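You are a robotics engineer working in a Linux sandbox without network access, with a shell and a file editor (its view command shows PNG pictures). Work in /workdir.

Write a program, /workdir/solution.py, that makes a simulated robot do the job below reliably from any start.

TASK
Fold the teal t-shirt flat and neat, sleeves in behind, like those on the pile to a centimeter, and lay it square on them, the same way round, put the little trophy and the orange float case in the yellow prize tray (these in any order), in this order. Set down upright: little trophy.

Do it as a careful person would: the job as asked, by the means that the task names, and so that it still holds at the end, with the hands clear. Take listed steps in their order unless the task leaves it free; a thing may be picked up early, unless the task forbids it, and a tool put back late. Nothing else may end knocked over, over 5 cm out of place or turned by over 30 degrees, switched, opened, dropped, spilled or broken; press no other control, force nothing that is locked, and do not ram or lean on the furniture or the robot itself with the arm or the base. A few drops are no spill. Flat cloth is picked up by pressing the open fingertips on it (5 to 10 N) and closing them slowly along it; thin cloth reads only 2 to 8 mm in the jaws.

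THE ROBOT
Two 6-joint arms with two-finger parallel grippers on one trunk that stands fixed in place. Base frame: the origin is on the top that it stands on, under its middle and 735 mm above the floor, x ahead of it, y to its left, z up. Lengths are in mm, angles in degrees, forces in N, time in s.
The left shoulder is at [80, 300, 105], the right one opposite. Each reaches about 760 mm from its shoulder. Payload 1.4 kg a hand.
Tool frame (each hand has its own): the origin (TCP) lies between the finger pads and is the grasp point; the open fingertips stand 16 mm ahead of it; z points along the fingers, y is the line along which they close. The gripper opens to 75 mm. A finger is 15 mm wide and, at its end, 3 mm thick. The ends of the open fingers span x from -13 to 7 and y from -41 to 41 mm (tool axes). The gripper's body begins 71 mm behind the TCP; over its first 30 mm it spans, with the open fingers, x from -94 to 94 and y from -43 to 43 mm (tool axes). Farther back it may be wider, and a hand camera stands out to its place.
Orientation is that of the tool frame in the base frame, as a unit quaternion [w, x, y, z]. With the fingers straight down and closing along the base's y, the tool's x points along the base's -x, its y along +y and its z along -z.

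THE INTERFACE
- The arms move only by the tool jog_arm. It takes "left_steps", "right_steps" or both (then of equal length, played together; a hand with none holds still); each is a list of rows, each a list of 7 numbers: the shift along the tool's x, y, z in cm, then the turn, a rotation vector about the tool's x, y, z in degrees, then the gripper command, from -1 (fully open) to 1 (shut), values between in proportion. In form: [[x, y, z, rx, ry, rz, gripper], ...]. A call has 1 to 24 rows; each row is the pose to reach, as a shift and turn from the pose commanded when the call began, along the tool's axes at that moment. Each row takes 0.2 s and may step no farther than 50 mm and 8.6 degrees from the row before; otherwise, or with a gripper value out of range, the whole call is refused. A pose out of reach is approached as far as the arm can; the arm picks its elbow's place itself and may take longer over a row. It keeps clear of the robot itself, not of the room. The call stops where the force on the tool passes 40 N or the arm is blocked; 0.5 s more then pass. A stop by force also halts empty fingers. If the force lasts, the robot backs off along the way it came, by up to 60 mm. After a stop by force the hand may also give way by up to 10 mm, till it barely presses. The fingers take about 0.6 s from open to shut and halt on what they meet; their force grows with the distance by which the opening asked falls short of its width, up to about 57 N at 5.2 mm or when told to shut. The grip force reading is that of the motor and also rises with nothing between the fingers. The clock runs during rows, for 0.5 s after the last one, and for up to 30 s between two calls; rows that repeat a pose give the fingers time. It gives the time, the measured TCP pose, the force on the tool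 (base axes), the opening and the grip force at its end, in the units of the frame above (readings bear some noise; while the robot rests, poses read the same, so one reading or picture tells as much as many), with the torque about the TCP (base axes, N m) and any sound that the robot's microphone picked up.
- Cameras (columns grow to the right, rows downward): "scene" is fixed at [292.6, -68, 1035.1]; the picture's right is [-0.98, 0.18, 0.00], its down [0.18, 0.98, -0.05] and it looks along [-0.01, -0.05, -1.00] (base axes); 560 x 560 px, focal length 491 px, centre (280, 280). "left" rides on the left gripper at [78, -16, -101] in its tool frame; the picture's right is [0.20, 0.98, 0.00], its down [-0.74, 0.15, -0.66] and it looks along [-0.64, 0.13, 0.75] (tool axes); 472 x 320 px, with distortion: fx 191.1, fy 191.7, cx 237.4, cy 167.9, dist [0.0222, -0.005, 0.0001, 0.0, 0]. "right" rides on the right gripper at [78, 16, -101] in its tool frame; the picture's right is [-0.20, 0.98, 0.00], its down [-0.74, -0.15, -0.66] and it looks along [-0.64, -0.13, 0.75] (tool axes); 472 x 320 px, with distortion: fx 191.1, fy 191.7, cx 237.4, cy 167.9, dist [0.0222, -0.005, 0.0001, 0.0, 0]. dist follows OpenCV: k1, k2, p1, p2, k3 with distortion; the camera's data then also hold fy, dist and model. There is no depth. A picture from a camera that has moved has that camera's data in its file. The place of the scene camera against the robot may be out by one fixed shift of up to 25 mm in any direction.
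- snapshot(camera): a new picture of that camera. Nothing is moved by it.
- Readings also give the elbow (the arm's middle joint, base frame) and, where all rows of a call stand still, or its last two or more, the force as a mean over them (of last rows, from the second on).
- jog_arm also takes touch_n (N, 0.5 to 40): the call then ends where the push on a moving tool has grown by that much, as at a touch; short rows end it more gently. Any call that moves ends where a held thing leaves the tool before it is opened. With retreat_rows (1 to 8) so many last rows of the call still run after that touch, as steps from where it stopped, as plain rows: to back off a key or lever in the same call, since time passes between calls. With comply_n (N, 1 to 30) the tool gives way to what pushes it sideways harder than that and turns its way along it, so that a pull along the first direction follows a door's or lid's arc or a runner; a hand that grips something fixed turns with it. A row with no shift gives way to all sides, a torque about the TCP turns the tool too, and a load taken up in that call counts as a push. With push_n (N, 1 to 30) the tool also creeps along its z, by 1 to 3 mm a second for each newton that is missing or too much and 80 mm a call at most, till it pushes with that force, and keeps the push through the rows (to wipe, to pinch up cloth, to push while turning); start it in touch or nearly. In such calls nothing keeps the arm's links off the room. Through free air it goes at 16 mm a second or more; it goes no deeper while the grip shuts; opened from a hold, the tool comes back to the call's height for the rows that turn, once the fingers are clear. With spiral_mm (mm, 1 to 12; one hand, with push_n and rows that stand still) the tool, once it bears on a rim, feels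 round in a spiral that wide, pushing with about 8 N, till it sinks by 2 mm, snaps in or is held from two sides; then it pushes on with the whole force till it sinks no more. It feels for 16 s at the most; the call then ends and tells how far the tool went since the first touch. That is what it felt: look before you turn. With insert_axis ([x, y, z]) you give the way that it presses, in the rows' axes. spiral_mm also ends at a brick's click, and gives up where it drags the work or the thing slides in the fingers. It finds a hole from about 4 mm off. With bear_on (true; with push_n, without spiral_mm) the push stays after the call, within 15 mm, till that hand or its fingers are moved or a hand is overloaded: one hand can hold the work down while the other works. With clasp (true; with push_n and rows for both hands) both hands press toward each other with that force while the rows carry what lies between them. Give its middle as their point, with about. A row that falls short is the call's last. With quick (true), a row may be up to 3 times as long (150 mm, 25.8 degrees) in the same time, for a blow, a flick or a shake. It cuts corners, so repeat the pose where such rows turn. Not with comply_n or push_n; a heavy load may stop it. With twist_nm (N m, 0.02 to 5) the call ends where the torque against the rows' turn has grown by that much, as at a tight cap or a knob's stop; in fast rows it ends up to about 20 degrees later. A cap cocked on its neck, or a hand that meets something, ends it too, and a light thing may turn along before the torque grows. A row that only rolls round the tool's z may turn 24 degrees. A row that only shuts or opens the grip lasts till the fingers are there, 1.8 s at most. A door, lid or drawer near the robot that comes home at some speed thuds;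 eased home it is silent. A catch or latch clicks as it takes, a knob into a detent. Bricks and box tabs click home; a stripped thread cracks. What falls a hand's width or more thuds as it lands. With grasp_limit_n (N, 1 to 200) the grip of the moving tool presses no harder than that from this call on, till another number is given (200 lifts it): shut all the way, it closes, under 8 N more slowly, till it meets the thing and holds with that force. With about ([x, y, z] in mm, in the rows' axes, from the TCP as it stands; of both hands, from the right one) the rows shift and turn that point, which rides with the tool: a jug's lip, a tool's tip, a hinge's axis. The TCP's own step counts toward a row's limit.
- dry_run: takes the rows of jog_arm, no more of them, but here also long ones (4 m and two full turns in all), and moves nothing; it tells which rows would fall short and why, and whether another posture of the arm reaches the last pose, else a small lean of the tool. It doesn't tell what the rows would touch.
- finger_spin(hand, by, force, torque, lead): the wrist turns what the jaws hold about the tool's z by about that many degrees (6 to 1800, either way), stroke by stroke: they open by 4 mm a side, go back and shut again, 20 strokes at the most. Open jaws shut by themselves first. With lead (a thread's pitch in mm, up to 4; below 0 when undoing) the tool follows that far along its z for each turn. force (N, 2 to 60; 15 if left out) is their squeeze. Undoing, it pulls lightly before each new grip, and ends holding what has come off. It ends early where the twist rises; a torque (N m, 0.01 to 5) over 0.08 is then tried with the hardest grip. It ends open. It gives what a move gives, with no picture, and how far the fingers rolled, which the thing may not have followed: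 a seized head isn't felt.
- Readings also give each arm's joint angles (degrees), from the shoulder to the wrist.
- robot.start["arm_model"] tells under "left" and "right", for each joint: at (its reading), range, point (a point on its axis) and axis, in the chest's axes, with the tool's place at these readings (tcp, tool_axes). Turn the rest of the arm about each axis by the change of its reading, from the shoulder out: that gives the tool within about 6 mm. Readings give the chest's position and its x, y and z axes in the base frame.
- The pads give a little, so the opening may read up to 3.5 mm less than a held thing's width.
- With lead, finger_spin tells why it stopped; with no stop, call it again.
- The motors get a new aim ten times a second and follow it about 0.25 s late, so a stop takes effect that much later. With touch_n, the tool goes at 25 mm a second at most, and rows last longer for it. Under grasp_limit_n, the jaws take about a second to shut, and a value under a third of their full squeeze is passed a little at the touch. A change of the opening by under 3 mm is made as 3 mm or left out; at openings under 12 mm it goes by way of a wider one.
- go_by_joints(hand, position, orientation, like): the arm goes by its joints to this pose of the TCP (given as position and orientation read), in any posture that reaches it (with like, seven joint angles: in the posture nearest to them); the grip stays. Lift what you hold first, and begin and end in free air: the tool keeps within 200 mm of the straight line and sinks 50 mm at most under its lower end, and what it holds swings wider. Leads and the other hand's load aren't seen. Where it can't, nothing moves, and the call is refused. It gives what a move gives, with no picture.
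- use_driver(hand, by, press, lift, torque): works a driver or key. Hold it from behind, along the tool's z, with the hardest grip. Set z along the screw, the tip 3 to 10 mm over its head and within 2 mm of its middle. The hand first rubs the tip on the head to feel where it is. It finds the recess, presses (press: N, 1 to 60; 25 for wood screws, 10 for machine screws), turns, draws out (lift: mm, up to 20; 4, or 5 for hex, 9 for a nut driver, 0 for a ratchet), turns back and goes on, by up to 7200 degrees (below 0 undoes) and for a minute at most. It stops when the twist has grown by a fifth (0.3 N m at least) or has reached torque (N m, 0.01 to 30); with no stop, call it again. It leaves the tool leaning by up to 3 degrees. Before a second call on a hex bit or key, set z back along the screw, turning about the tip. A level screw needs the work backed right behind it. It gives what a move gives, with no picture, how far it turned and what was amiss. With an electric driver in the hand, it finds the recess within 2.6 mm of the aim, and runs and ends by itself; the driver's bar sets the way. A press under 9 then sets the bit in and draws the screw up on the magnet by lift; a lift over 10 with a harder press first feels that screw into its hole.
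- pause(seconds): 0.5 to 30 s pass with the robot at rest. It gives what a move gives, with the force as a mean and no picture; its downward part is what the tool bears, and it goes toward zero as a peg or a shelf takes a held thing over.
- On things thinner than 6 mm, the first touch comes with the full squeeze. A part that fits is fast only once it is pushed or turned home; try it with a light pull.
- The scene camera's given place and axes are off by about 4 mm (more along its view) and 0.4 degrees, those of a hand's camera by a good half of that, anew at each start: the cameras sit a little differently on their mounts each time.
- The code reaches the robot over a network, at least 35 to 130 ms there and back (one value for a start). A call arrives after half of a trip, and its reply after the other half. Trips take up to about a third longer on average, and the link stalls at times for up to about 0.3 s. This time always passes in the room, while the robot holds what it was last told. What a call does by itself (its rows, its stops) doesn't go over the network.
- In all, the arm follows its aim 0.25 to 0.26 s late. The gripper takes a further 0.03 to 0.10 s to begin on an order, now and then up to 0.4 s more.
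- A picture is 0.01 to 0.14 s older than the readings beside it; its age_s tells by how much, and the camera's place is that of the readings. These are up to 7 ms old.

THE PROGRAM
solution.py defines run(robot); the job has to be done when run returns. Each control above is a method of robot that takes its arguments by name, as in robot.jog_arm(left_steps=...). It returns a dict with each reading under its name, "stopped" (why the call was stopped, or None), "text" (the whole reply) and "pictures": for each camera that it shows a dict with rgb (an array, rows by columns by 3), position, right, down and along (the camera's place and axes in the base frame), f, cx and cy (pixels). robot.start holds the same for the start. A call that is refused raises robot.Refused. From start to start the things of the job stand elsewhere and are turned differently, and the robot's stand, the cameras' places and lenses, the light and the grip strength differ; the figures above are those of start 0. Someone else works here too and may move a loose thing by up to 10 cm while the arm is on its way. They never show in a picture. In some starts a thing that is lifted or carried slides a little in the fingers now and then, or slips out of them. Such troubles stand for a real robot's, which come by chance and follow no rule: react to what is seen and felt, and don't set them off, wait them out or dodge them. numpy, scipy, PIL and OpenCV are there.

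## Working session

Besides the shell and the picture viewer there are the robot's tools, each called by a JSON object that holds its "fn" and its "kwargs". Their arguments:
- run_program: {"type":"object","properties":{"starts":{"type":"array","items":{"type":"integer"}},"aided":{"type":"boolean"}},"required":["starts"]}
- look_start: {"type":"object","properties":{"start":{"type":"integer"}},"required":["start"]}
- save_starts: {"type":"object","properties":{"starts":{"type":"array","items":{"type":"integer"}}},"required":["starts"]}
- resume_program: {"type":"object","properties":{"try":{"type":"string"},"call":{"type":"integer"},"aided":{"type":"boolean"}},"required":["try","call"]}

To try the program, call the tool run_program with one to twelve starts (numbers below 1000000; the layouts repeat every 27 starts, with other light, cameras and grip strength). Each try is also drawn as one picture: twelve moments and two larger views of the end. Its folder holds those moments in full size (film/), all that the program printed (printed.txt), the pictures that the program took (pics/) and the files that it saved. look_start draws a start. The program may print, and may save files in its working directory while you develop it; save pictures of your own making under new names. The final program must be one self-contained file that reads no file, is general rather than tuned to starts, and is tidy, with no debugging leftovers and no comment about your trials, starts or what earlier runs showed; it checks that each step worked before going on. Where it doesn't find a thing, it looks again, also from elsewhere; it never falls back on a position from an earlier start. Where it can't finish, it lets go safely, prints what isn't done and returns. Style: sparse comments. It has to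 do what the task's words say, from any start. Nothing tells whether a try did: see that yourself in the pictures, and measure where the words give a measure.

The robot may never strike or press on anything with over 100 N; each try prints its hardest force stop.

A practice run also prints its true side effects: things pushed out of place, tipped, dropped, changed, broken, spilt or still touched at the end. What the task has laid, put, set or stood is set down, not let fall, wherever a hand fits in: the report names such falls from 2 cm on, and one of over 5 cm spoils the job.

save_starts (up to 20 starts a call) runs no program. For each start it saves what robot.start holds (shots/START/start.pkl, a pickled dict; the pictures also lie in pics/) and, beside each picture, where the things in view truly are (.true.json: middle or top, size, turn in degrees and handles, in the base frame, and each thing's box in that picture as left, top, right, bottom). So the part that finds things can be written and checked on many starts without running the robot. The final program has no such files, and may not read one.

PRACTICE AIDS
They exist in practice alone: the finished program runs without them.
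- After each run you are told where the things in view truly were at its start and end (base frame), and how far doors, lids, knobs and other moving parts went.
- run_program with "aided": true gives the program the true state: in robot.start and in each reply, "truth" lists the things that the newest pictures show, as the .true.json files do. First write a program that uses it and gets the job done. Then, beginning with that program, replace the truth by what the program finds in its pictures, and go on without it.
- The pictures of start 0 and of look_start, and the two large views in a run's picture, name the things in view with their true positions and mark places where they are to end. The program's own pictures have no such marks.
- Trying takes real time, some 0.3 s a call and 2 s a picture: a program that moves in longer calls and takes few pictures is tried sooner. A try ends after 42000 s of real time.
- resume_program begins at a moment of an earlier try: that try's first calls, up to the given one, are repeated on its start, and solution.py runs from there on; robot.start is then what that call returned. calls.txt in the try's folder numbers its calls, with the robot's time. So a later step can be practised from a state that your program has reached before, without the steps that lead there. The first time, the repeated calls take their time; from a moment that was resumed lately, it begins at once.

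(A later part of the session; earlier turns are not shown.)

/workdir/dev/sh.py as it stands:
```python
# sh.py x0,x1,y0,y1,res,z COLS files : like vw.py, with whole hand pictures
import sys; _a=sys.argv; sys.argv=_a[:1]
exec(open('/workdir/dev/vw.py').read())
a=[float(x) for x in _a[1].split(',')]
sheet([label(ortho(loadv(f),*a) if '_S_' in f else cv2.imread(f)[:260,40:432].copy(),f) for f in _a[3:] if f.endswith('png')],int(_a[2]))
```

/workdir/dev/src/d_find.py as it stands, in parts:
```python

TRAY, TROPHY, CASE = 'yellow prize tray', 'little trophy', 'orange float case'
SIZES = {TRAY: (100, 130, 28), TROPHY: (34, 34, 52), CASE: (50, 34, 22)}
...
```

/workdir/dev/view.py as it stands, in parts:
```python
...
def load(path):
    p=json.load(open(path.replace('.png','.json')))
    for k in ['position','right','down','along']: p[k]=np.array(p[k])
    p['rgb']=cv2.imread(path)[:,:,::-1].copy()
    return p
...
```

```bash
cd /workdir; for s in 0 6 7 9 12 16 20 22 25 26; do echo "== $s"; grep -E "\] (held|fold|corners|packet |STATE (half|edge|laid|onpile)|gap |print|laid|edge down)" runs/025_start$s/log.txt | cut -d']' -f2- | sed 's/  */ /g' | cut -c1-210 | grep -v "STATE halfheld" | awk '/^ packet/{l=$0;next} /edge down/{print l} {print}'; done 2>&1 | head -150
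```

```text
== 0
 held [ nan nan nan nan 96.9 97. 97.5 97.7 97.2 nan 96.5 93.2] [-33. 40.8] [-38.5 38.9]
 held [ nan nan nan 89.9 90.7 92.3 92.4 92.2 92.3 92. 91.2 86.8] [-46.4 31.1] [-49.4 28.5]
 fold -1 [-86.9 -88.9 -89.9 -90.4 -90.9 -92.2 -92.4 -92.5 -93.6 -93.9 -94.2 -92.4]
 held [ nan nan nan nan 97.5 98.4 100.2 99.8 nan nan 106.7 113.7] [-26.7 47.7] [-31.6 47.1]
 held [ nan nan nan nan 93.7 94. 93.9 91.5 90.3 nan 92.5 102.2] [-29.5 29.6] [-31.6 27.1]
 fold 1 [94.7 97.4 97.6 96.6 94.7 94.3 95.5 94.7 92.3 90.2 92.4 99. ]
 corners [20.2 97.1] [ 15.9 -82.6] grips [40.6 73.3] [ 35.8 -60. ] middle -2.921238666682525
 STATE half centre [360.2 -0.8] neck [474.2 1.7] top 39.0 corners [450.4 39.8 448.1 -24.2 391.4 44.1 351.1 -10.8] pile [334.4 474.3 6.7] [334.4 467.3 3.7]
 print [np.float64(11.631120583673283), np.float64(13.921658317732739)] [472.9 208.1 15.5]
 packet [435.5 200.2 6.2] [226.8 195. ] 2.821257767403961
 edge down [ 4.7 91.4] 4.401231748638251
 gap 7.1 [ 2.5 76.5]
 STATE edge centre [8.7 1.8] neck [-105. 1.] top 37.0 corners [-84.6 -33.3 -79.2 26.4 -23. -40. 16.8 12. ] pile [ 3.3 231.7 0.8] [ 2.6 224.8 -2.2]
 laid [ 8.8 81.9]
 STATE laid centre [21.2 -3.3] neck [-83. -9.5] top 85.0 corners [-64.4 -52.7 -66. 18.9 -6.4 -45.7 30.2 5.8] pile [-0.8 -2. 1.1] [-1.5 -9. -1.9]
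 print [] None
 STATE onpile centre [21.2 -3.3] neck [-83. -9.5] top 82.0 corners [-64.4 -52.7 -67. 19. -6.5 -46.7 30.2 5.8] pile [-0.8 -2. 1.1] [-1.5 -9. -1.9]
 grip orange float case [ 503.5 -306.9 2.4] gap 33.5 tilt 6.000000000000026
 grip little trophy [ 571.5 -216.8 3.2] gap 33.5 tilt 24.000000000000004
== 6
 held [ nan nan nan nan nan 94.2 95.5 95.6 nan nan nan nan] [-36. 48.4] [-39.2 48.2]
 fold 1 [94.2 96.2 96.6 96.7 96.6 98.4 98. 98.6 99.6 98.7 86.2 76.4]
 held [ nan nan 94.8 96.1 97.9 100.5 101.9 102.9 103.1 103. 102.4 99. ] [-29.2 45.1] [-33.5 40.3]
 held [ nan nan nan 85.9 88.2 90.7 92.3 93.1 94.1 95.1 94.9 92.8] [-40.4 30.1] [-42.2 20.3]
 held [ nan nan nan 85.2 87. 89.2 90.5 91. 91.2 91.9 92. 89.7] [-41.4 23.7] [-42.2 13.9]
 fold -1 [-82.5 -86.2 -88.3 -89.6 -91.2 -92.6 -94.2 -95.2 -95.9 -96.7 -94.8 -90.7]
 corners [16.8 93.9] [ 13.7 -84. ] grips [37. 73.1] [ 32.9 -62.7] middle -2.651821495778817
 STATE half centre [361.6 -5.3] neck [475. -7.6] top 39.0 corners [430.9 12.6 448.1 -27.1 376.4 36.7 392.6 -36.4] pile [347.6 197.4 -12.3] [349.4 196.1 -15.3]
 print [np.float64(-0.17136296986996813)] [454.2 26. 22. ]
 packet [419. 22.1 -3.7] [224.8 196. ] 2.72246656925811
 edge down [ 3.7 92.7] 4.573994330401796
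 gap 3.5 [ 4.4 80.6]
 STATE edge centre [10.9 2.6] neck [-102.7 8.3] top 37.0 corners [-62. -17.1 -76.8 25. -9.3 -41.8 -20.3 34.7] pile [ -4.3 238.1 1.7] [ -2.3 237.3 -1.3]
 laid [ 5.5 83.4]
 STATE laid centre [17.2 -4.4] neck [-92. -2.6] top 77.0 corners [-53.3 -37.8 -70.8 14.4 -1.5 -53.4 -16.2 24. ] pile [-0.2 2.8 0.7] [ 1.9 1.8 -2.3]
 print [] None
 STATE onpile centre [17.2 -5.4] neck [-92. -2.6] top 76.0 corners [-53.3 -37.8 -70.8 13.4 -1.5 -53.4 -17.2 23. ] pile [-0.2 2.8 0.7] [ 1.9 1.8 -2.3]
 grip orange float case [ 452.8 -337.3 2.7] gap 33.5 tilt 0.0
 grip little trophy [ 556.3 -227.8 -0.1] gap 33.4 tilt 21.0
== 7
 held [ nan nan nan nan 92.7 94.7 96.7 96.4 nan nan nan nan] [-36. 47.9] [-39.5 47.7]
 fold 1 [ 93.1 94.2 94.9 95.5 96.1 97.2 99.6 100.4 99.8 95.9 87.7 76.6]
 held [ nan nan nan 90. 92.3 94.8 96.3 97.3 nan 100.1 99.1 96.3] [-27.7 44.4] [-32.2 40.4]
 held [ nan nan nan 87.1 89.1 91.8 94.9 96.8 97.6 99.1 100.3 98. ] [-30.1 48.4] [-32.2 23.8]
 held [ nan nan nan nan nan 84.8 85. 85.8 85.8 85.6 85.5 84.6] [-31.1 16.1] [-32.2 8.7]
 fold -1 [-80.7 -84.5 -86.8 -88.1 -88.6 -88.9 -89.5 -90.3 -91.1 -90.7 -89.7 -85.5]
 corners [12.4 93.4] [ 12.1 -82.1] grips [32.5 71.1] [ 32.2 -60.4] middle -0.6218603772417417
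 STATE half centre [355.1 -0.7] neck [472.7 -9.9] top 39.0 corners [434.5 47.1 435.7 -20.6 356.2 24.5 391.5 -36.9] pile [422.7 231.3 -33.7] [422.8 222.1 -36.7]
 print [np.float64(-17.475506704495587), np.float64(-15.955928023235458), np.float64(-16.79200727152515), np.float64(-20.490695451783594)] [420.5 110.4 21.2]
 packet [387.3 114.8 -23.3] [231.8 193.9] 2.6972510199828212
 edge down [ 5.5 90.7] 3.167770764245903
 gap 6.3 [ 4.4 77. ]
 STATE edge centre [11.8 2. ] neck [-107.3 3. ] top 37.0 corners [-64.8 -52.7 -72.9 16.7 9. -24.2 -31.2 33.6] pile [ 2.7 233.3 1.3] [ 8.1 225.8 -1.7]
 laid [ 7.6 82.8]
 STATE laid centre [25.1 1.8] neck [-80.7 -8. ] top 92.0 corners [-44.1 -67.4 -54.6 9.8 24.4 -26.9 -20.3 23.5] pile [ 0.3 -1.3 1.4] [ 5.7 -8.8 -1.6]
 print [] None
 STATE onpile centre [25.1 1.8] neck [-80.3 -9. ] top 85.0 corners [-44.1 -67.4 -55.6 9.4 24.4 -26.9 -21.2 23.1] pile [ 0.3 -1.3 1.4] [ 5.7 -8.8 -1.6]
 grip little trophy [ 521.5 -294. 3.7] gap 33.6 tilt 8.999999999999984
== 9
 held [90.9 nan nan nan nan nan 93.4 94.2 95.6 95.6 95.3 93.6] [-36. 42.] [-38.6 39.1]
 held [87.8 nan nan nan nan nan 91.9 92.1 92.7 92.1 91.1 88.6] [-39.3 34.7] [-38.6 31. ]
 fold -1 [-89.2 -91.2 -91.5 -91.8 -91.8 -92.4 -92.6 -93.1 -93.8 -94.7 -93.9 -91.3]
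 held [ nan nan nan nan nan nan 96.3 95.4 94.8 nan nan 86.1] [-26.8 45.6] [-32.8 47.4]
 fold 1 [92.3 96.9 98.2 98.1 97.3 98.1 97.4 95.9 95.1 91.9 83.4 83.9]
 corners [23.5 96.1] [ 17.9 -83.6] grips [42.7 72.6] [ 38.4 -62.3] middle -4.729600603803513
 STATE half centre [362.5 -0.8] neck [478.5 1.6] top 41.0 corners [457.2 60.2 447. -23.1 396.7 34.9 340.6 -5.3] pile [351. 501.1 8.2] [351.2 493.1 6.2]
 print [np.float64(14.10341483069934), np.float64(15.47103149268418), np.float64(14.928600573892997)] [503.8 231.4 15.1]
 packet [465.8 222.9 5.1] [229.4 201.7] 2.7070544088157633
 edge down [ 4.7 95.5] 6.816383972363113
 gap 7.2 [ 3.5 82.4]
 STATE edge centre [10.4 1.2] neck [-104.6 -4.7] top 39.0 corners [-83.6 -62.8 -77.2 21. -25.1 -36.8 33.7 4.1] pile [ -3.3 232.3 1.9] [ -4. 224.3 -0.1]
 laid [ 6. 85.7]
 STATE laid centre [24.1 -3.7] neck [-87.3 -10.1] top 87.0 corners [-65.1 -80. -57.4 13.7 -11.5 -42.9 45.7 -0.1] pile [-0.8 -1.8 1.5] [-1.7 -9.8 -1.5]
 print [] None
 STATE onpile centre [25.1 -3.8] neck [-87.6 -13. ] top 84.0 corners [-65.2 -81. -57.6 11.7 -10.7 -44. 45.7 -0.1] pile [-0.8 -1.8 1.5] [-1.7 -9.8 -1.5]
 grip little trophy [ 471.5 -247.2 2.1] gap 33.6 tilt 0.0
== 12
 held [ nan nan nan 87.7 89.8 91.1 93.4 nan nan nan nan 83.4] [-37.7 47. ] [-37.9 47.9]
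 fold 1 [91.6 93.3 93.9 94.3 94.5 95. 97.5 99.3 98.9 97.2 89.5 81.2]
 held [ nan nan nan 90.4 92.3 94.7 97. 98.4 nan 99.8 100.1 98.7] [-29.3 43.3] [-31.9 40.3]
 held [ nan nan nan 85.4 86.1 87.1 88.4 89.3 91.1 91.7 90.7 90.2] [-30.6 26.7] [-31.9 23.1]
 fold -1 [-84.2 -86.6 -88.7 -90. -91.6 -93.6 -94.8 -96.2 -96.9 -96.5 -96.1 -94.8]
 corners [11.7 91.8] [ 10.2 -85.4] grips [32.1 70.3] [ 30.5 -62.4] middle -2.381333665279106
 STATE half centre [356.4 -4.4] neck [472.3 -10.6] top 36.0 corners [433.4 30.5 440.9 -35. 372.4 31.8 384.8 -54. ] pile [273.9 232.3 3. ] [273.5 225.3 1. ]
 print [np.float64(1.0028810267270356), np.float64(1.4447893612856402), np.float64(1.7936208004273593), np.float64(0.946249329461406)] [404.3 60.1 20.3]
 packet [372.1 53.5 3.5] [229.6 198.5] 2.8931449644027216
 edge down [ 4.1 94.6] 7.395605940285687
 gap 4.3 [ 2.1 78.8]
 STATE edge centre [10.2 4.8] neck [-107.7 9.1] top 36.0 corners [-66.5 -36.6 -78.3 31.3 -1.9 -29.5 -19.9 52.8] pile [ -5.8 234.2 2.5] [ -6.2 227.3 0.5]
 laid [ 4.4 84.7]
 STATE laid centre [15.8 2.1] neck [-80.1 7.7] top 78.0 corners [-55.8 -51. -63.2 26.1 6.2 -33.1 -16.4 42.5] pile [0.8 2.6 0.3] [ 0.1 -4.3 -1.7]
 print [] None
 STATE onpile centre [15.8 2.1] neck [-81.1 7.8] top 78.0 corners [-56.8 -50.9 -64.2 26.2 6.2 -33.1 -16.5 41.5] pile [0.8 2.6 0.3] [ 0.1 -4.3 -1.7]
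 grip little trophy [ 510.4 -325. 1. ] gap 33.4 tilt 6.000000000000026
 grip orange float case [ 522.8 -457.6 0.8] gap 49.5 tilt 18.000000000000007
== 16
 held [ nan nan nan 88.1 89.5 91.7 94.1 95.1 nan 93.8 nan nan] [-37.2 43.8] [-38.3 46.3]
 fold 1 [ 95.3 96.1 96.6 96.8 96.1 98.5 100. 100. 99.6 97.7 nan 83.7]
 held [ nan nan nan 92.9 95. 96.8 97.9 98.4 nan 99.6 nan 95.4] [-28.2 45.3] [-31.8 39.3]
 held [ nan nan 92.2 93.8 95.6 96.5 97.1 96.9 96.7 96.1 93.8 90.7] [-32.9 35.4] [-35.9 23.2]
 held [ nan nan 87. 88.7 90.3 92.4 94.7 96.5 97.5 97.3 nan 94.4] [-38.3 37.9] [-40.6 15.9]
 fold -1 [-84.8 -87. -89.5 -92.2 -94.4 -96.6 -98.2 -98.9 -99.3 -99.3 nan -95.4]
 corners [ 9.4 94.6] [ 8.6 -85.7] grips [30.7 73.3] [ 28.6 -62.6] middle -2.9403669898291973
 STATE half centre [349.9 -8.8] neck [463.6 -4.6] top 34.0 corners [428.1 29.7 428.4 -40. 353.2 29.1 381.8 -40.5] pile [211.8 266.1 -9. ] [213.7 264.8 -12. ]
 print [np.float64(4.84083213437442)] [317.2 88.1 22. ]
 packet [281.7 84.7 -3.9] [226.9 205.3] 2.6752407650472265
 edge down [ 3.7 96.3] 3.8725950423073705
 gap 6.1 [ 1.2 77.9]
 STATE edge centre [10.1 2. ] neck [-102.2 3.4] top 33.0 corners [-69.8 -30.5 -68.5 37.8 7.4 -32.3 -23.2 34.8] pile [-10.8 238.1 2.9] [ -8.8 237.3 -0.1]
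 laid [ 4.8 89.1]
 STATE laid centre [15.1 0.6] neck [-87.8 -5.5] top 78.0 corners [-62.5 -45.7 -62. 37.3 13.2 -34.5 -20.8 29.6] pile [-0.9 0.1 0.7] [ 1.2 -1.8 -2.3]
 print [] None
 STATE onpile centre [15.1 0.6] neck [-86.7 -7.5] top 79.0 corners [-62.5 -46.7 -62. 37.3 13.2 -35.5 -21.7 28.5] pile [-0.9 0.1 0.7] [ 1.2 -1.8 -2.3]
 grip little trophy [ 421.9 -284.4 1.5] gap 33.7 tilt 0.0
 grip orange float case [ 503.1 -277.8 2.2] gap 33.7 tilt 3.0000000000000444
== 20
 held [ nan nan nan nan 94.1 94.4 94.6 94.8 nan nan nan 96.5] [-35.5 47.1] [-38. 41.9]
 fold -1 [ -92.7 -93.6 -93.7 -95.2 -95.4 -95.4 -96.1 -96.2 -96.7 -98. -100.2 -95.2]
 held [ nan nan nan 94.8 95.6 98.1 99.4 101.2 101.7 100. 98.3 96.4] [-30.6 50.6] [-32.8 49. ]
 held [ nan nan nan 89.7 90.9 93.2 93.2 92.8 91.9 89.5 90.7 87.6] [-38.4 32.9] [-39.8 31.9]
 fold 1 [92.3 94.1 95. 93.5 92.2 94. 93.7 92.3 90.8 90. 91.2 87. ]
 corners [19.8 93.1] [ 15.3 -86.4] grips [39.7 72.1] [ 34.5 -63.9] middle -4.825247007530519
 STATE half centre [362. -0.4] neck [475.9 7.2] top 38.0 corners [441.4 26.4 442.8 -34.6 397.2 35.4 377.8 -35. ] pile [421. 499.1 -0.7] [422. 498.1 -3.7]
 print [np.float64(1.5637847313244118), np.float64(1.8970423473430822), np.float64(0.9683875065480061)] [539.5 203.2 16.3]
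 packet [502.7 209.7 -3.7] [226.8 193.9] 2.720223820943245
 edge down [ 5.2 91.1] 3.4548378993292346
 gap 6.9 [ 4.5 78.7]
 STATE edge centre [ 9.4 -1.1] neck [-102.5 -6.3] top 36.0 corners [-74.2 -26.5 -72.1 35.7 -28.3 -38.6 -9.8 31.7] pile [ -3.8 235.5 1.7] [ -2.7 234.6 -1.3]
 laid [ 7.8 83.2]
 STATE laid centre [21.5 -7.1] neck [-85.8 -22.8] top 86.0 corners [-56.2 -51.3 -58.3 24.7 -9.3 -47.8 -1. 20.7] pile [-1.9 -0.3 1. ] [-0.8 -1.3 -2. ]
 print [] None
 STATE onpile centre [21.6 -8.1] neck [-86.7 -24.9] top 85.0 corners [-56.2 -51.3 -58.2 23.7 -10.3 -48.9 -1.9 19.7] pile [-1.9 -0.3 1. ] [-0.8 -1.3 -2. ]
 grip little trophy [ 462.5 -252. 3.2] gap 33.7 tilt 0.0
 grip orange float case [ 628.4 -274.8 -0.3] gap 33.7 tilt 42.0
 grip orange float case [ 622.4 -268.3 -0.6] gap 49.8 tilt 36.0
 grip orange float case [ 618.7 -270.3 -0.4] gap 50.2 tilt 32.99999999999999
 grip orange float case [ 614.8 -269.8 0.1] gap 49.5 tilt 29.999999999999993
 grip orange float case [ 605.2 -276.8 0.3] gap 49.5 tilt 26.999999999999996
 grip orange float case [ 595.4 -277. 0.5] gap 49.5 tilt 26.999999999999996
== 22
 held [ nan nan nan nan nan nan 98.1 97.2 96.6 nan nan 84. ] [-34.3 47.9] [-39.4 46. ]
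 fold 1 [94.1 96.4 96.2 95.7 94.8 96.1 97. 96. 94.7 91.9 84.4 79.1]
 held [ nan nan nan nan nan nan 101. 102.7 104.3 nan 104.2 99. ] [-29.5 49. ] [-32.1 40.9]
 held [ nan nan nan nan nan nan 97.3 99.1 99.5 99.5 97.7 93.9] [-31.5 39.4] [-32.1 20.9]
 held [ nan nan nan nan nan nan 88.9 89.6 89.9 90.3 90.3 87.7] [-31.3 22.4] [-32.1 5.3]
 fold -1 [-84.4 -86.9 -89.6 -91.4 -93.7 -96.7 -97.7 -98.7 -99.5 -99.7 -99. -94.1]
 corners [17.4 96.3] [ 13.5 -85.1] grips [37.6 71.8] [ 34. -63.5] middle -7.526587116779593
 STATE half centre [360.6 -8.6] neck [477.1 -8.8] top 39.0 corners [436.8 31.9 448.7 -24.6 383.9 32.5 389.8 -48.2] pile [379.5 220. -10. ] [377.6 213.3 -13. ]
 print [np.float64(18.874087284378625), np.float64(19.212889268753322), np.float64(18.594002386136715)] [487.9 101.5 15.8]
```

```bash
cd /workdir; python3 dev/sh.py 150,620,-160,160,1.4,10 5 $(for s in 0 6 7 9 12 16 20 22 25 26; do ls runs/025_start$s/v/*_S_half.png; done)
```

```text
(no output)
```

View /workdir/dev/o.png

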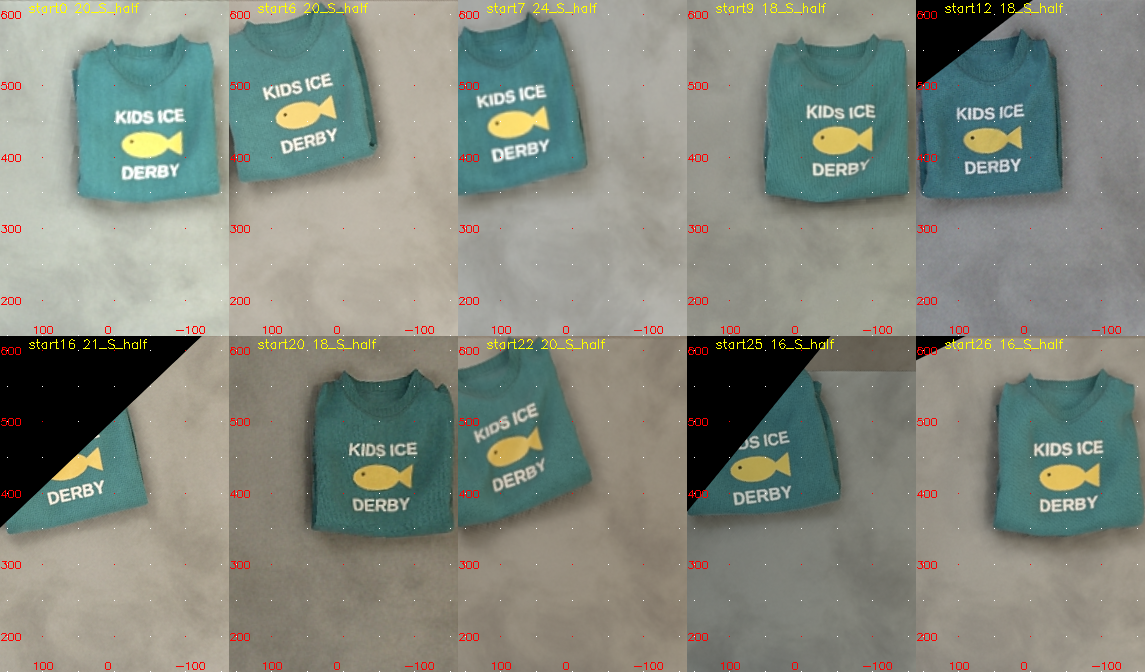

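```bash
cd /workdir; ls runs/025_start0/v | grep png | tr '\n' ' '; python3 dev/sh.py 150,620,-160,160,1.4,10 3 $(for s in 0 12 7; do ls runs/025_start$s/v/*_l_{edge,over,laid}.png | sort; ls runs/025_start$s/v/*_l_packet.png | tail -3; done)
```

```text
01_l_first.png 02_l_first.png 03_l_packet.png 04_l_packet.png 05_l_packet.png 06_S_survey.png 07_S_held.png 08_l_held.png 09_S_held.png 10_l_held.png 11_S_flap.png 12_l_flap.png 13_S_held.png 14_r_held.png 15_S_held.png 16_r_held.png 17_S_flap.png 18_r_flap.png 19_S_halfheld.png 20_S_half.png 21_S_packet.png 22_S_packet.png 23_S_packet.png 24_l_packet.png 25_l_packet.png 26_l_packet.png 27_S_packet.png 28_l_packet.png 29_l_packet.png 30_l_packet.png 31_l_edge.png 32_S_edge.png 33_l_over.png 34_l_laid.png 35_l_packet.png 36_l_packet.png 37_l_packet.png 38_S_survey.png 39_r_close_case.png 40_r_close_case.png 41_r_tray.png 42_r_set.png 43_S_survey.png 44_r_close_trophy.png 45_r_close_trophy.png 46_r_tray.png 47_r_set.png 48_S_survey.png 49_S_survey.png 50_S_survey.png 51_S_survey.png 52_S_survey.png 53_S_survey.png 
```

View /workdir/dev/o.png

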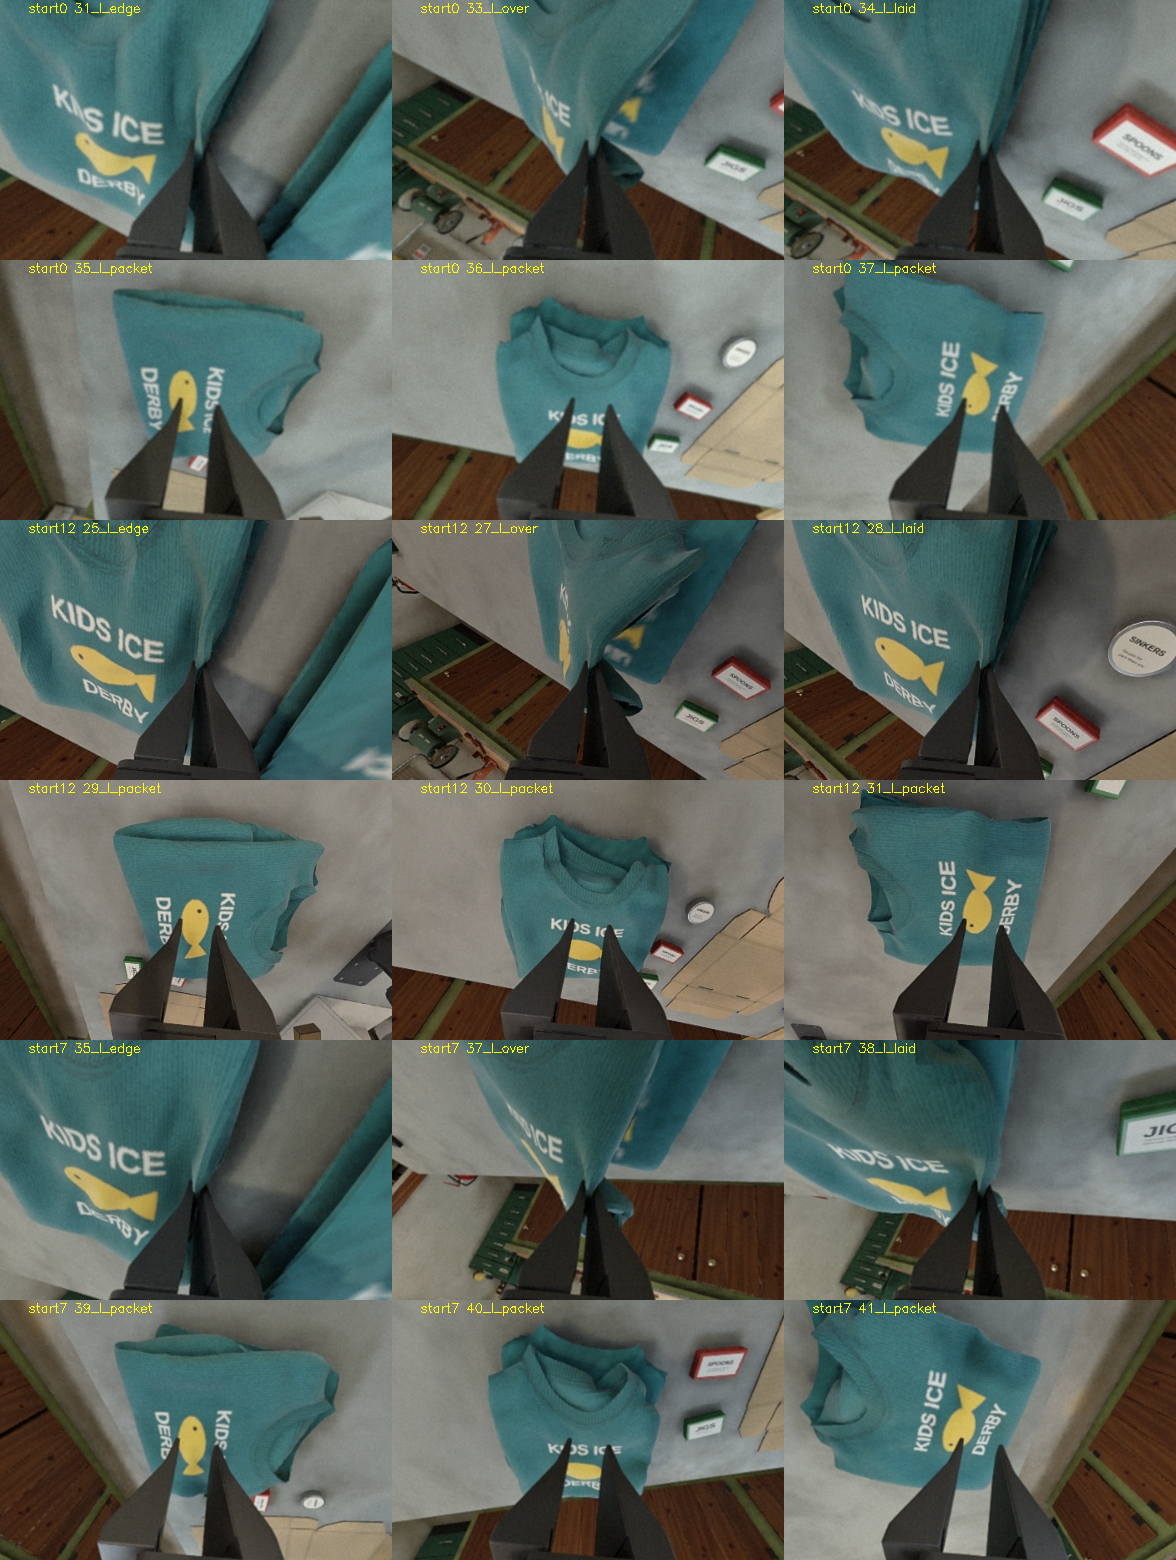

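```bash
cd /workdir; ls runs/025_start12/film; python3 - <<'E'
import cv2,glob
for f in glob.glob('/workdir/runs/025_start12/film/*'): print(f, cv2.imread(f).shape if f.endswith('png') or f.endswith('jpg') else '')
print(cv2.imread('/workdir/runs/025_start12/film.png').shape)
E
```

```text
00_0s.png
01_32s.png
02_61s.png
03_77s.png
04_102s.png
05_115s.png
06_134s.png
07_168s.png
08_216s.png
09_247s.png
10_254s.png
11_261s.png
/workdir/runs/025_start12/film/02_61s.png (400, 640, 3)
/workdir/runs/025_start12/film/05_115s.png (400, 640, 3)
/workdir/runs/025_start12/film/06_134s.png (400, 640, 3)
/workdir/runs/025_start12/film/04_102s.png (400, 640, 3)
/workdir/runs/025_start12/film/09_247s.png (400, 640, 3)
/workdir/runs/025_start12/film/07_168s.png (400, 640, 3)
/workdir/runs/025_start12/film/08_216s.png (400, 640, 3)
/workdir/runs/025_start12/film/11_261s.png (400, 640, 3)
/workdir/runs/025_start12/film/00_0s.png (400, 640, 3)
/workdir/runs/025_start12/film/10_254s.png (400, 640, 3)
/workdir/runs/025_start12/film/03_77s.png (400, 640, 3)
/workdir/runs/025_start12/film/01_32s.png (400, 640, 3)
(1000, 1280, 3)
```

View /workdir/runs/025_start0/film.png

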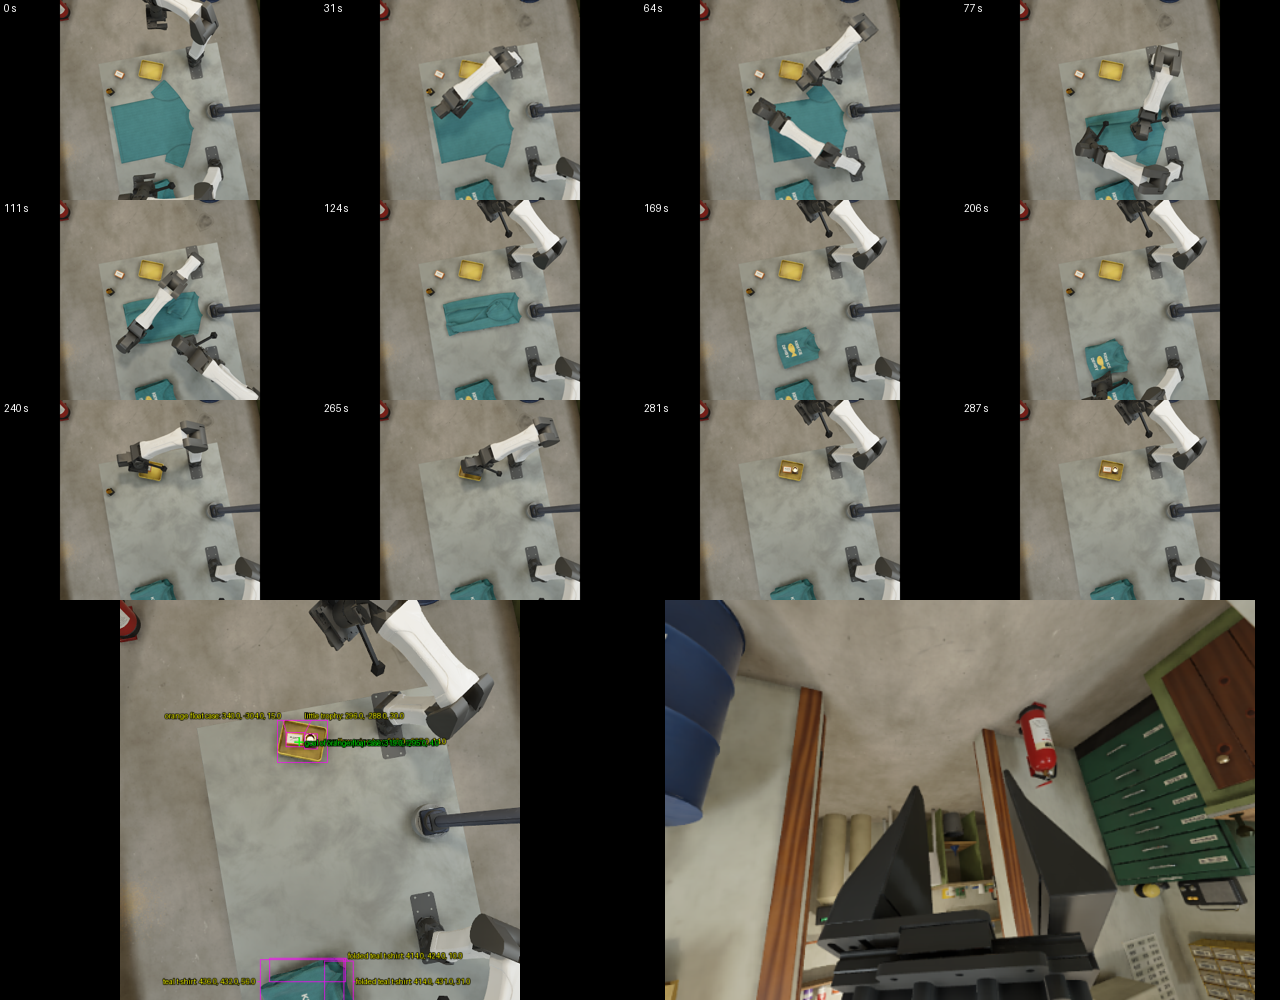

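```bash
cd /workdir; python3 - <<'E'
import pickle
for f in ['30_l_packet','36_l_packet']:
    d=pickle.load(open(f'runs/025_start0/v/{f}.pkl','rb'))
    for t in d['truth']:
        if 'shirt' in t['name']: print(f,t)
E
grep -E "\] (search|close|tray|set|trouble|grip )" runs/025_start{0,7,9,22,26,20}/log.txt | cut -d/ -f2- | sed 's/025_start//; s/.log.txt:\[[0-9]*\]//; s/  */ /g; s/yellow prize //; s/little //; s/orange float //' | awk '!seen[$0]++' | grep -v "search tray" | cut -c1-130 | head -120
```

```text
30_l_packet {'name': 'teal t-shirt', 'centre': [445.0, 200.0, 12.0], 'corners': [[531.0, 307.0, 16.0], [326.0, 272.0, 30.0], [369.0, 92.0, 2.0], [542.0, 109.0, 11.0]], 'top_z': 38.0, 'own_corners': [[355.0, 154.0, 11.0], [356.0, 215.0, 11.0], [419.0, 154.0, 15.0], [452.0, 210.0, 5.0]], 'lies_open': 0.28, 'neck': [332.0, 186.0, 2.0]}
30_l_packet {'name': 'folded teal t-shirt', 'centre': [414.0, 431.0, 31.0], 'size': [189.0, 229.0, 21.0], 'yaw': 97.0, 'tilt': 0, 'foot_top_z': [21.0, 42.0]}
30_l_packet {'name': 'folded teal t-shirt', 'centre': [414.0, 424.0, 10.0], 'size': [189.0, 229.0, 21.0], 'yaw': 94.0, 'tilt': 0, 'foot_top_z': [-2.0, 22.0]}
36_l_packet {'name': 'teal t-shirt', 'centre': [436.0, 432.0, 56.0], 'corners': [[485.0, 547.0, 54.0], [313.0, 501.0, 51.0], [373.0, 319.0, 41.0], [550.0, 357.0, 55.0]], 'top_z': 82.0, 'own_corners': [[356.0, 374.0, 51.0], [346.0, 445.0, 54.0], [413.0, 386.0, 59.0], [444.0, 442.0, 46.0]], 'lies_open': 0.28, 'neck': [333.0, 415.0, 47.0]}
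36_l_packet {'name': 'folded teal t-shirt', 'centre': [414.0, 431.0, 31.0], 'size': [189.0, 229.0, 21.0], 'yaw': 97.0, 'tilt': 0, 'foot_top_z': [21.0, 42.0]}
36_l_packet {'name': 'folded teal t-shirt', 'centre': [414.0, 424.0, 10.0], 'size': [189.0, 229.0, 21.0], 'yaw': 94.0, 'tilt': 0, 'foot_top_z': [-2.0, 22.0]}
0 search trophy [ 573.7 -214.2 37.5] 0.42 true [ 573. -215. 122.]
0 search case [ 507. -308. 143.5] 0.59 true [ 505. -306. 144.]
0 search trophy [ 573.7 -214.2 37.5] 0.43 true [ 573. -215. 122.]
0 close case [ 503. -307.2 -36. ] 0.84 true [ 505. -306. 144.]
0 close case [ 503.5 -306.9 -36. ] 0.82 true [ 505. -306. 144.]
0 grip case [ 503.5 -306.9 2.4] gap 33.5 tilt 6.000000000000026
0 tray [ 318. -295. 68.] 0.7257984631325356 true [ 319. -295. 68.] slot [ 1.1 -22.1]
0 set [-0.7 -0.9 3.2] 33.5
0 search case [ 340.6 -305. 164.5] 0.66 true [ 340. -303. 164.]
0 close trophy [ 571.6 -217.8 31.5] 0.3 true [ 573. -215. 122.]
0 close trophy [ 571.5 -216.8 33.5] 0.4 true [ 573. -215. 122.]
0 grip trophy [ 571.5 -216.8 3.2] gap 33.5 tilt 24.000000000000004
0 tray [ 318.7 -296.3 69. ] 0.7102246026601373 true [ 319. -295. 68.] slot [ 0.1 27.3]
0 set [ 0.5 -1.1 4.2] 33.5
0 search trophy [ 74.5 -291.4 8.5] 0.34 true [ 296. -288. 75.]
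0 search case [ 341. -305. -15.] 0.71 true [ 340. -304. 164.]
0 trouble the trophy is out of reach
0 search trophy [ 74.5 -291.4 8.5] 0.35 true [ 296. -288. 75.]
0 search case [ 341. -305.5 -15. ] 0.7 true [ 340. -304. 164.]
0 search case [ 341. -305. -15.] 0.7 true [ 340. -304. 164.]
0 search trophy [ 74.5 -289.2 13. ] 0.29 true [ 296. -288. 75.]
7 search trophy [ 520.7 -290.4 58. ] 0.46 true [ 521. -291. 59.]
7 search case [ 518.7 -421.2 113. ] 0.77 true [ 518. -419. 113.]
7 search trophy [ 520.7 -290.2 -25.5] 0.45 true [ 521. -291. 59.]
7 close trophy [ 519.8 -293.8 58.5] 0.58 true [ 521. -291. 59.]
7 close trophy [ 521.5 -294. -31. ] 0.59 true [ 521. -291. 59.]
7 grip trophy [ 521.5 -294. 3.7] gap 33.6 tilt 8.999999999999984
7 tray [ 377. -392. 80.] 0.8532012412371672 true [ 376. -390. 80.] slot [ -1.3 -28.4]
7 set [-1. -0.2 3.8] 33.6
7 search trophy [ 76. -293.2 3.5] 0.37 true [ 401. -394. 78.]
7 trouble the trophy is out of reach
7 search case [ 518.7 -421.2 113. ] 0.78 true [ 518. -419. 113.]
9 search trophy [ 473.4 -248.4 -7.5] 0.51 true [ 473. -248. 82.]
9 search case [ 563.8 -311.9 148. ] 0.74 true [ 562. -311. 149.]
9 search trophy [ 472.9 -248.4 -12. ] 0.52 true [ 473. -248. 82.]
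9 close trophy [ 470.6 -247.8 -9.5] 0.52 true [ 473. -248. 82.]
9 close trophy [ 471.5 -247.2 80.5] 0.53 true [ 473. -248. 82.]
9 grip trophy [ 471.5 -247.2 2.1] gap 33.6 tilt 0.0
9 tray [ 274.5 -284.5 82. ] 0.8556675696752014 true [ 273. -283. 84.] slot [ -0.8 -28.4]
9 set [-0.5 -0.8 3.8] 33.6
9 search trophy [ 76.8 -295.4 34. ] 0.31 true [ 301. -287. 91.]
9 trouble the trophy is out of reach
9 search trophy [ 76.8 -295.4 34. ] 0.32 true [ 301. -287. 91.]
22 search trophy [ 409.7 -285.7 56. ] 0.46 true [ 410. -284. -33.]
22 search case [ 564.2 -425. 124.5] 0.78 true [ 563. -421. -57.]
22 search case [ 564.2 -425. 124.5] 0.79 true [ 563. -421. -57.]
22 close trophy [ 394.6 -232.1 59. ] 0.54 true [ 396. -229. -32.]
22 close trophy [ 395.3 -229.8 -36.5] 0.51 true [ 396. -229. -32.]
22 close trophy [ 395.9 -231.3 56. ] 0.38 true [ 396. -229. -32.]
22 grip trophy [ 395.9 -231.3 2.1] gap 33.9 tilt 0.0
22 tray [ 340.7 -403.8 92. ] 0.8920454555408961 true [ 340. -401. 94.] slot [ -2.1 -21.7]
22 set [-0.8 -1.1 4.2] 33.6
22 search trophy [ 74.5 -295.1 33. ] 0.18 true [ 361. -399. -104.]
22 search case [ 564.2 -424.5 124.5] 0.79 true [ 563. -421. -57.]
22 trouble the trophy is out of reach
22 search trophy [ 74.5 -295.1 33. ] 0.19 true [ 361. -399. -104.]
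26 search trophy [ 398.4 -284.9 17. ] 0.52 true [ 398. -285. 104.]
26 search case [ 523.9 -211.5 90. ] 0.78 true [ 523. -210. 91.]
26 search trophy [ 398.4 -285.4 16. ] 0.51 true [ 398. -285. 104.]
26 search case [ 523.4 -211.5 91. ] 0.8 true [ 523. -210. 91.]
26 close trophy [ 396.8 -287. 15. ] 0.53 true [ 398. -285. 104.]
26 close trophy [ 397.8 -287.1 15. ] 0.51 true [ 398. -285. 104.]
26 grip trophy [ 397.8 -287.1 2.4] gap 33.5 tilt 0.0
26 tray [ 224. -355.5 89. ] 0.9228809956767134 true [ 224. -353. 90.] slot [ -0.4 -20.8]
26 set [-0.5 0.2 4.3] 33.5
26 search trophy [ 247.4 -355.9 -1. ] 0.24 true [ 245. -352. 75.]
26 close case [ 523.8 -211.2 91.5] 0.8 true [ 523. -210. 91.]
26 close case [ 523.7 -211. 90.5] 0.8 true [ 523. -210. 91.]
26 grip case [ 523.7 -211. 1.2] gap 33.5 tilt 0.0
26 trouble a move was cut short: out of reach
26 search trophy [ 247.4 -355.9 -1. ] 0.25 true [ 245. -352. 75.]
26 search case [ 193.7 -349.9 17. ] 0.05 true [ 188. -327. -173.]
26 search case [ 476.7 -568.7 132. ] 0.09 true [ 188. -327. -173.]
26 search case [ 400. -330. 0.] -1.0 true [ 188. -327. -173.]
26 search case [ 458.5 -620.8 135. ] -0.02 true [ 188. -327. -173.]
20 search trophy [ 465.4 -251.7 52. ] 0.58 true [ 464. -251. 54.]
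20 search case [ 537.6 -282.2 52.5] 0.72 true [ 537. -281. -127.]
20 search case [ 537.1 -282.2 52.5] 0.72 true [ 537. -281. -127.]
20 close trophy [ 462.8 -252.3 51.5] 0.57 true [ 464. -251. 54.]
20 close trophy [ 462.5 -252. -39.5] 0.56 true [ 464. -251. 54.]
20 grip trophy [ 462.5 -252. 3.2] gap 33.7 tilt 0.0
20 tray [ 350.5 -283.5 87. ] 0.8805119735853284 true [ 350. -281. 88.] slot [ -0.3 -28.7]
20 set [ 0.2 -0.1 5. ] 33.7
20 search trophy [ 380.1 -283.9 96. ] 0.46 true [ 380. -280. 93.]
20 search case [ 537.7 -282.5 53.5] 0.76 true [ 537. -281. -127.]
20 close case [ 534.9 -285.5 52.5] 0.81 true [ 537. -281. -127.]
20 close case [ 577.9 -279.3 51. ] 0.68 true [ 596. -272. -127.]
20 close case [ 628.9 -271.3 49. ] 0.72 true [ 634. -266. -129.]
20 close case [ 627.2 -274.8 49.5] 0.71 true [ 634. -266. -129.]
20 close case [ 628.4 -274.8 50.5] 0.63 true [ 634. -266. -129.]
20 grip case [ 628.4 -274.8 -0.3] gap 33.7 tilt 42.0
20 trouble no place for the case was found in the tray
20 search trophy [ 380.1 -283.9 96. ] 0.47 true [ 380. -280. 93.]
20 search case [ 630.8 -268.9 60. ] 0.81 true [ 630. -267. -121.]
20 close case [ 625.5 -268.6 62. ] 0.72 true [ 630. -267. -121.]
20 close case [ 622.4 -268.3 62. ] 0.63 true [ 630. -267. -121.]
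20 grip case [ 622.4 -268.3 -0.6] gap 49.8 tilt 36.0
20 search case [ 626.5 -270. 69. ] 0.78 true [ 625. -269. -109.]
20 close case [ 620.8 -270.7 73.5] 0.73 true [ 625. -269. -109.]
20 close case [ 618.7 -270.3 71.5] 0.61 true [ 625. -269. -109.]
20 grip case [ 618.7 -270.3 -0.4] gap 50.2 tilt 32.99999999999999
20 search trophy [ 380.1 -283.9 96. ] 0.48 true [ 380. -280. 93.]
20 search case [ 623.2 -268.5 73.5] 0.79 true [ 622. -267. -106.]
20 close case [ 616.9 -268.2 74.5] 0.72 true [ 622. -267. -106.]
20 close case [ 614.8 -269.8 75. ] 0.61 true [ 622. -267. -106.]
20 grip case [ 614.8 -269.8 0.1] gap 49.5 tilt 29.999999999999993
20 search case [ 611.7 -275. 85. ] 0.76 true [ 611. -274. -97.]
20 close case [ 606.4 -277.3 83.5] 0.75 true [ 611. -274. -97.]
20 close case [ 605.2 -276.8 85.5] 0.62 true [ 611. -274. -97.]
20 grip case [ 605.2 -276.8 0.3] gap 49.5 tilt 26.999999999999996
20 search case [ 601.2 -275. 84. ] 0.75 true [ 600. -273. -97.]
20 close case [ 596.2 -277.4 84.5] 0.75 true [ 600. -273. -97.]
20 close case [ 595.4 -277. 84.5] 0.61 true [ 600. -273. -97.]
20 grip case [ 595.4 -277. 0.5] gap 49.5 tilt 26.999999999999996
20 search case [ 610. -278. 75.5] 0.76 true [ 609. -277. -104.]
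```

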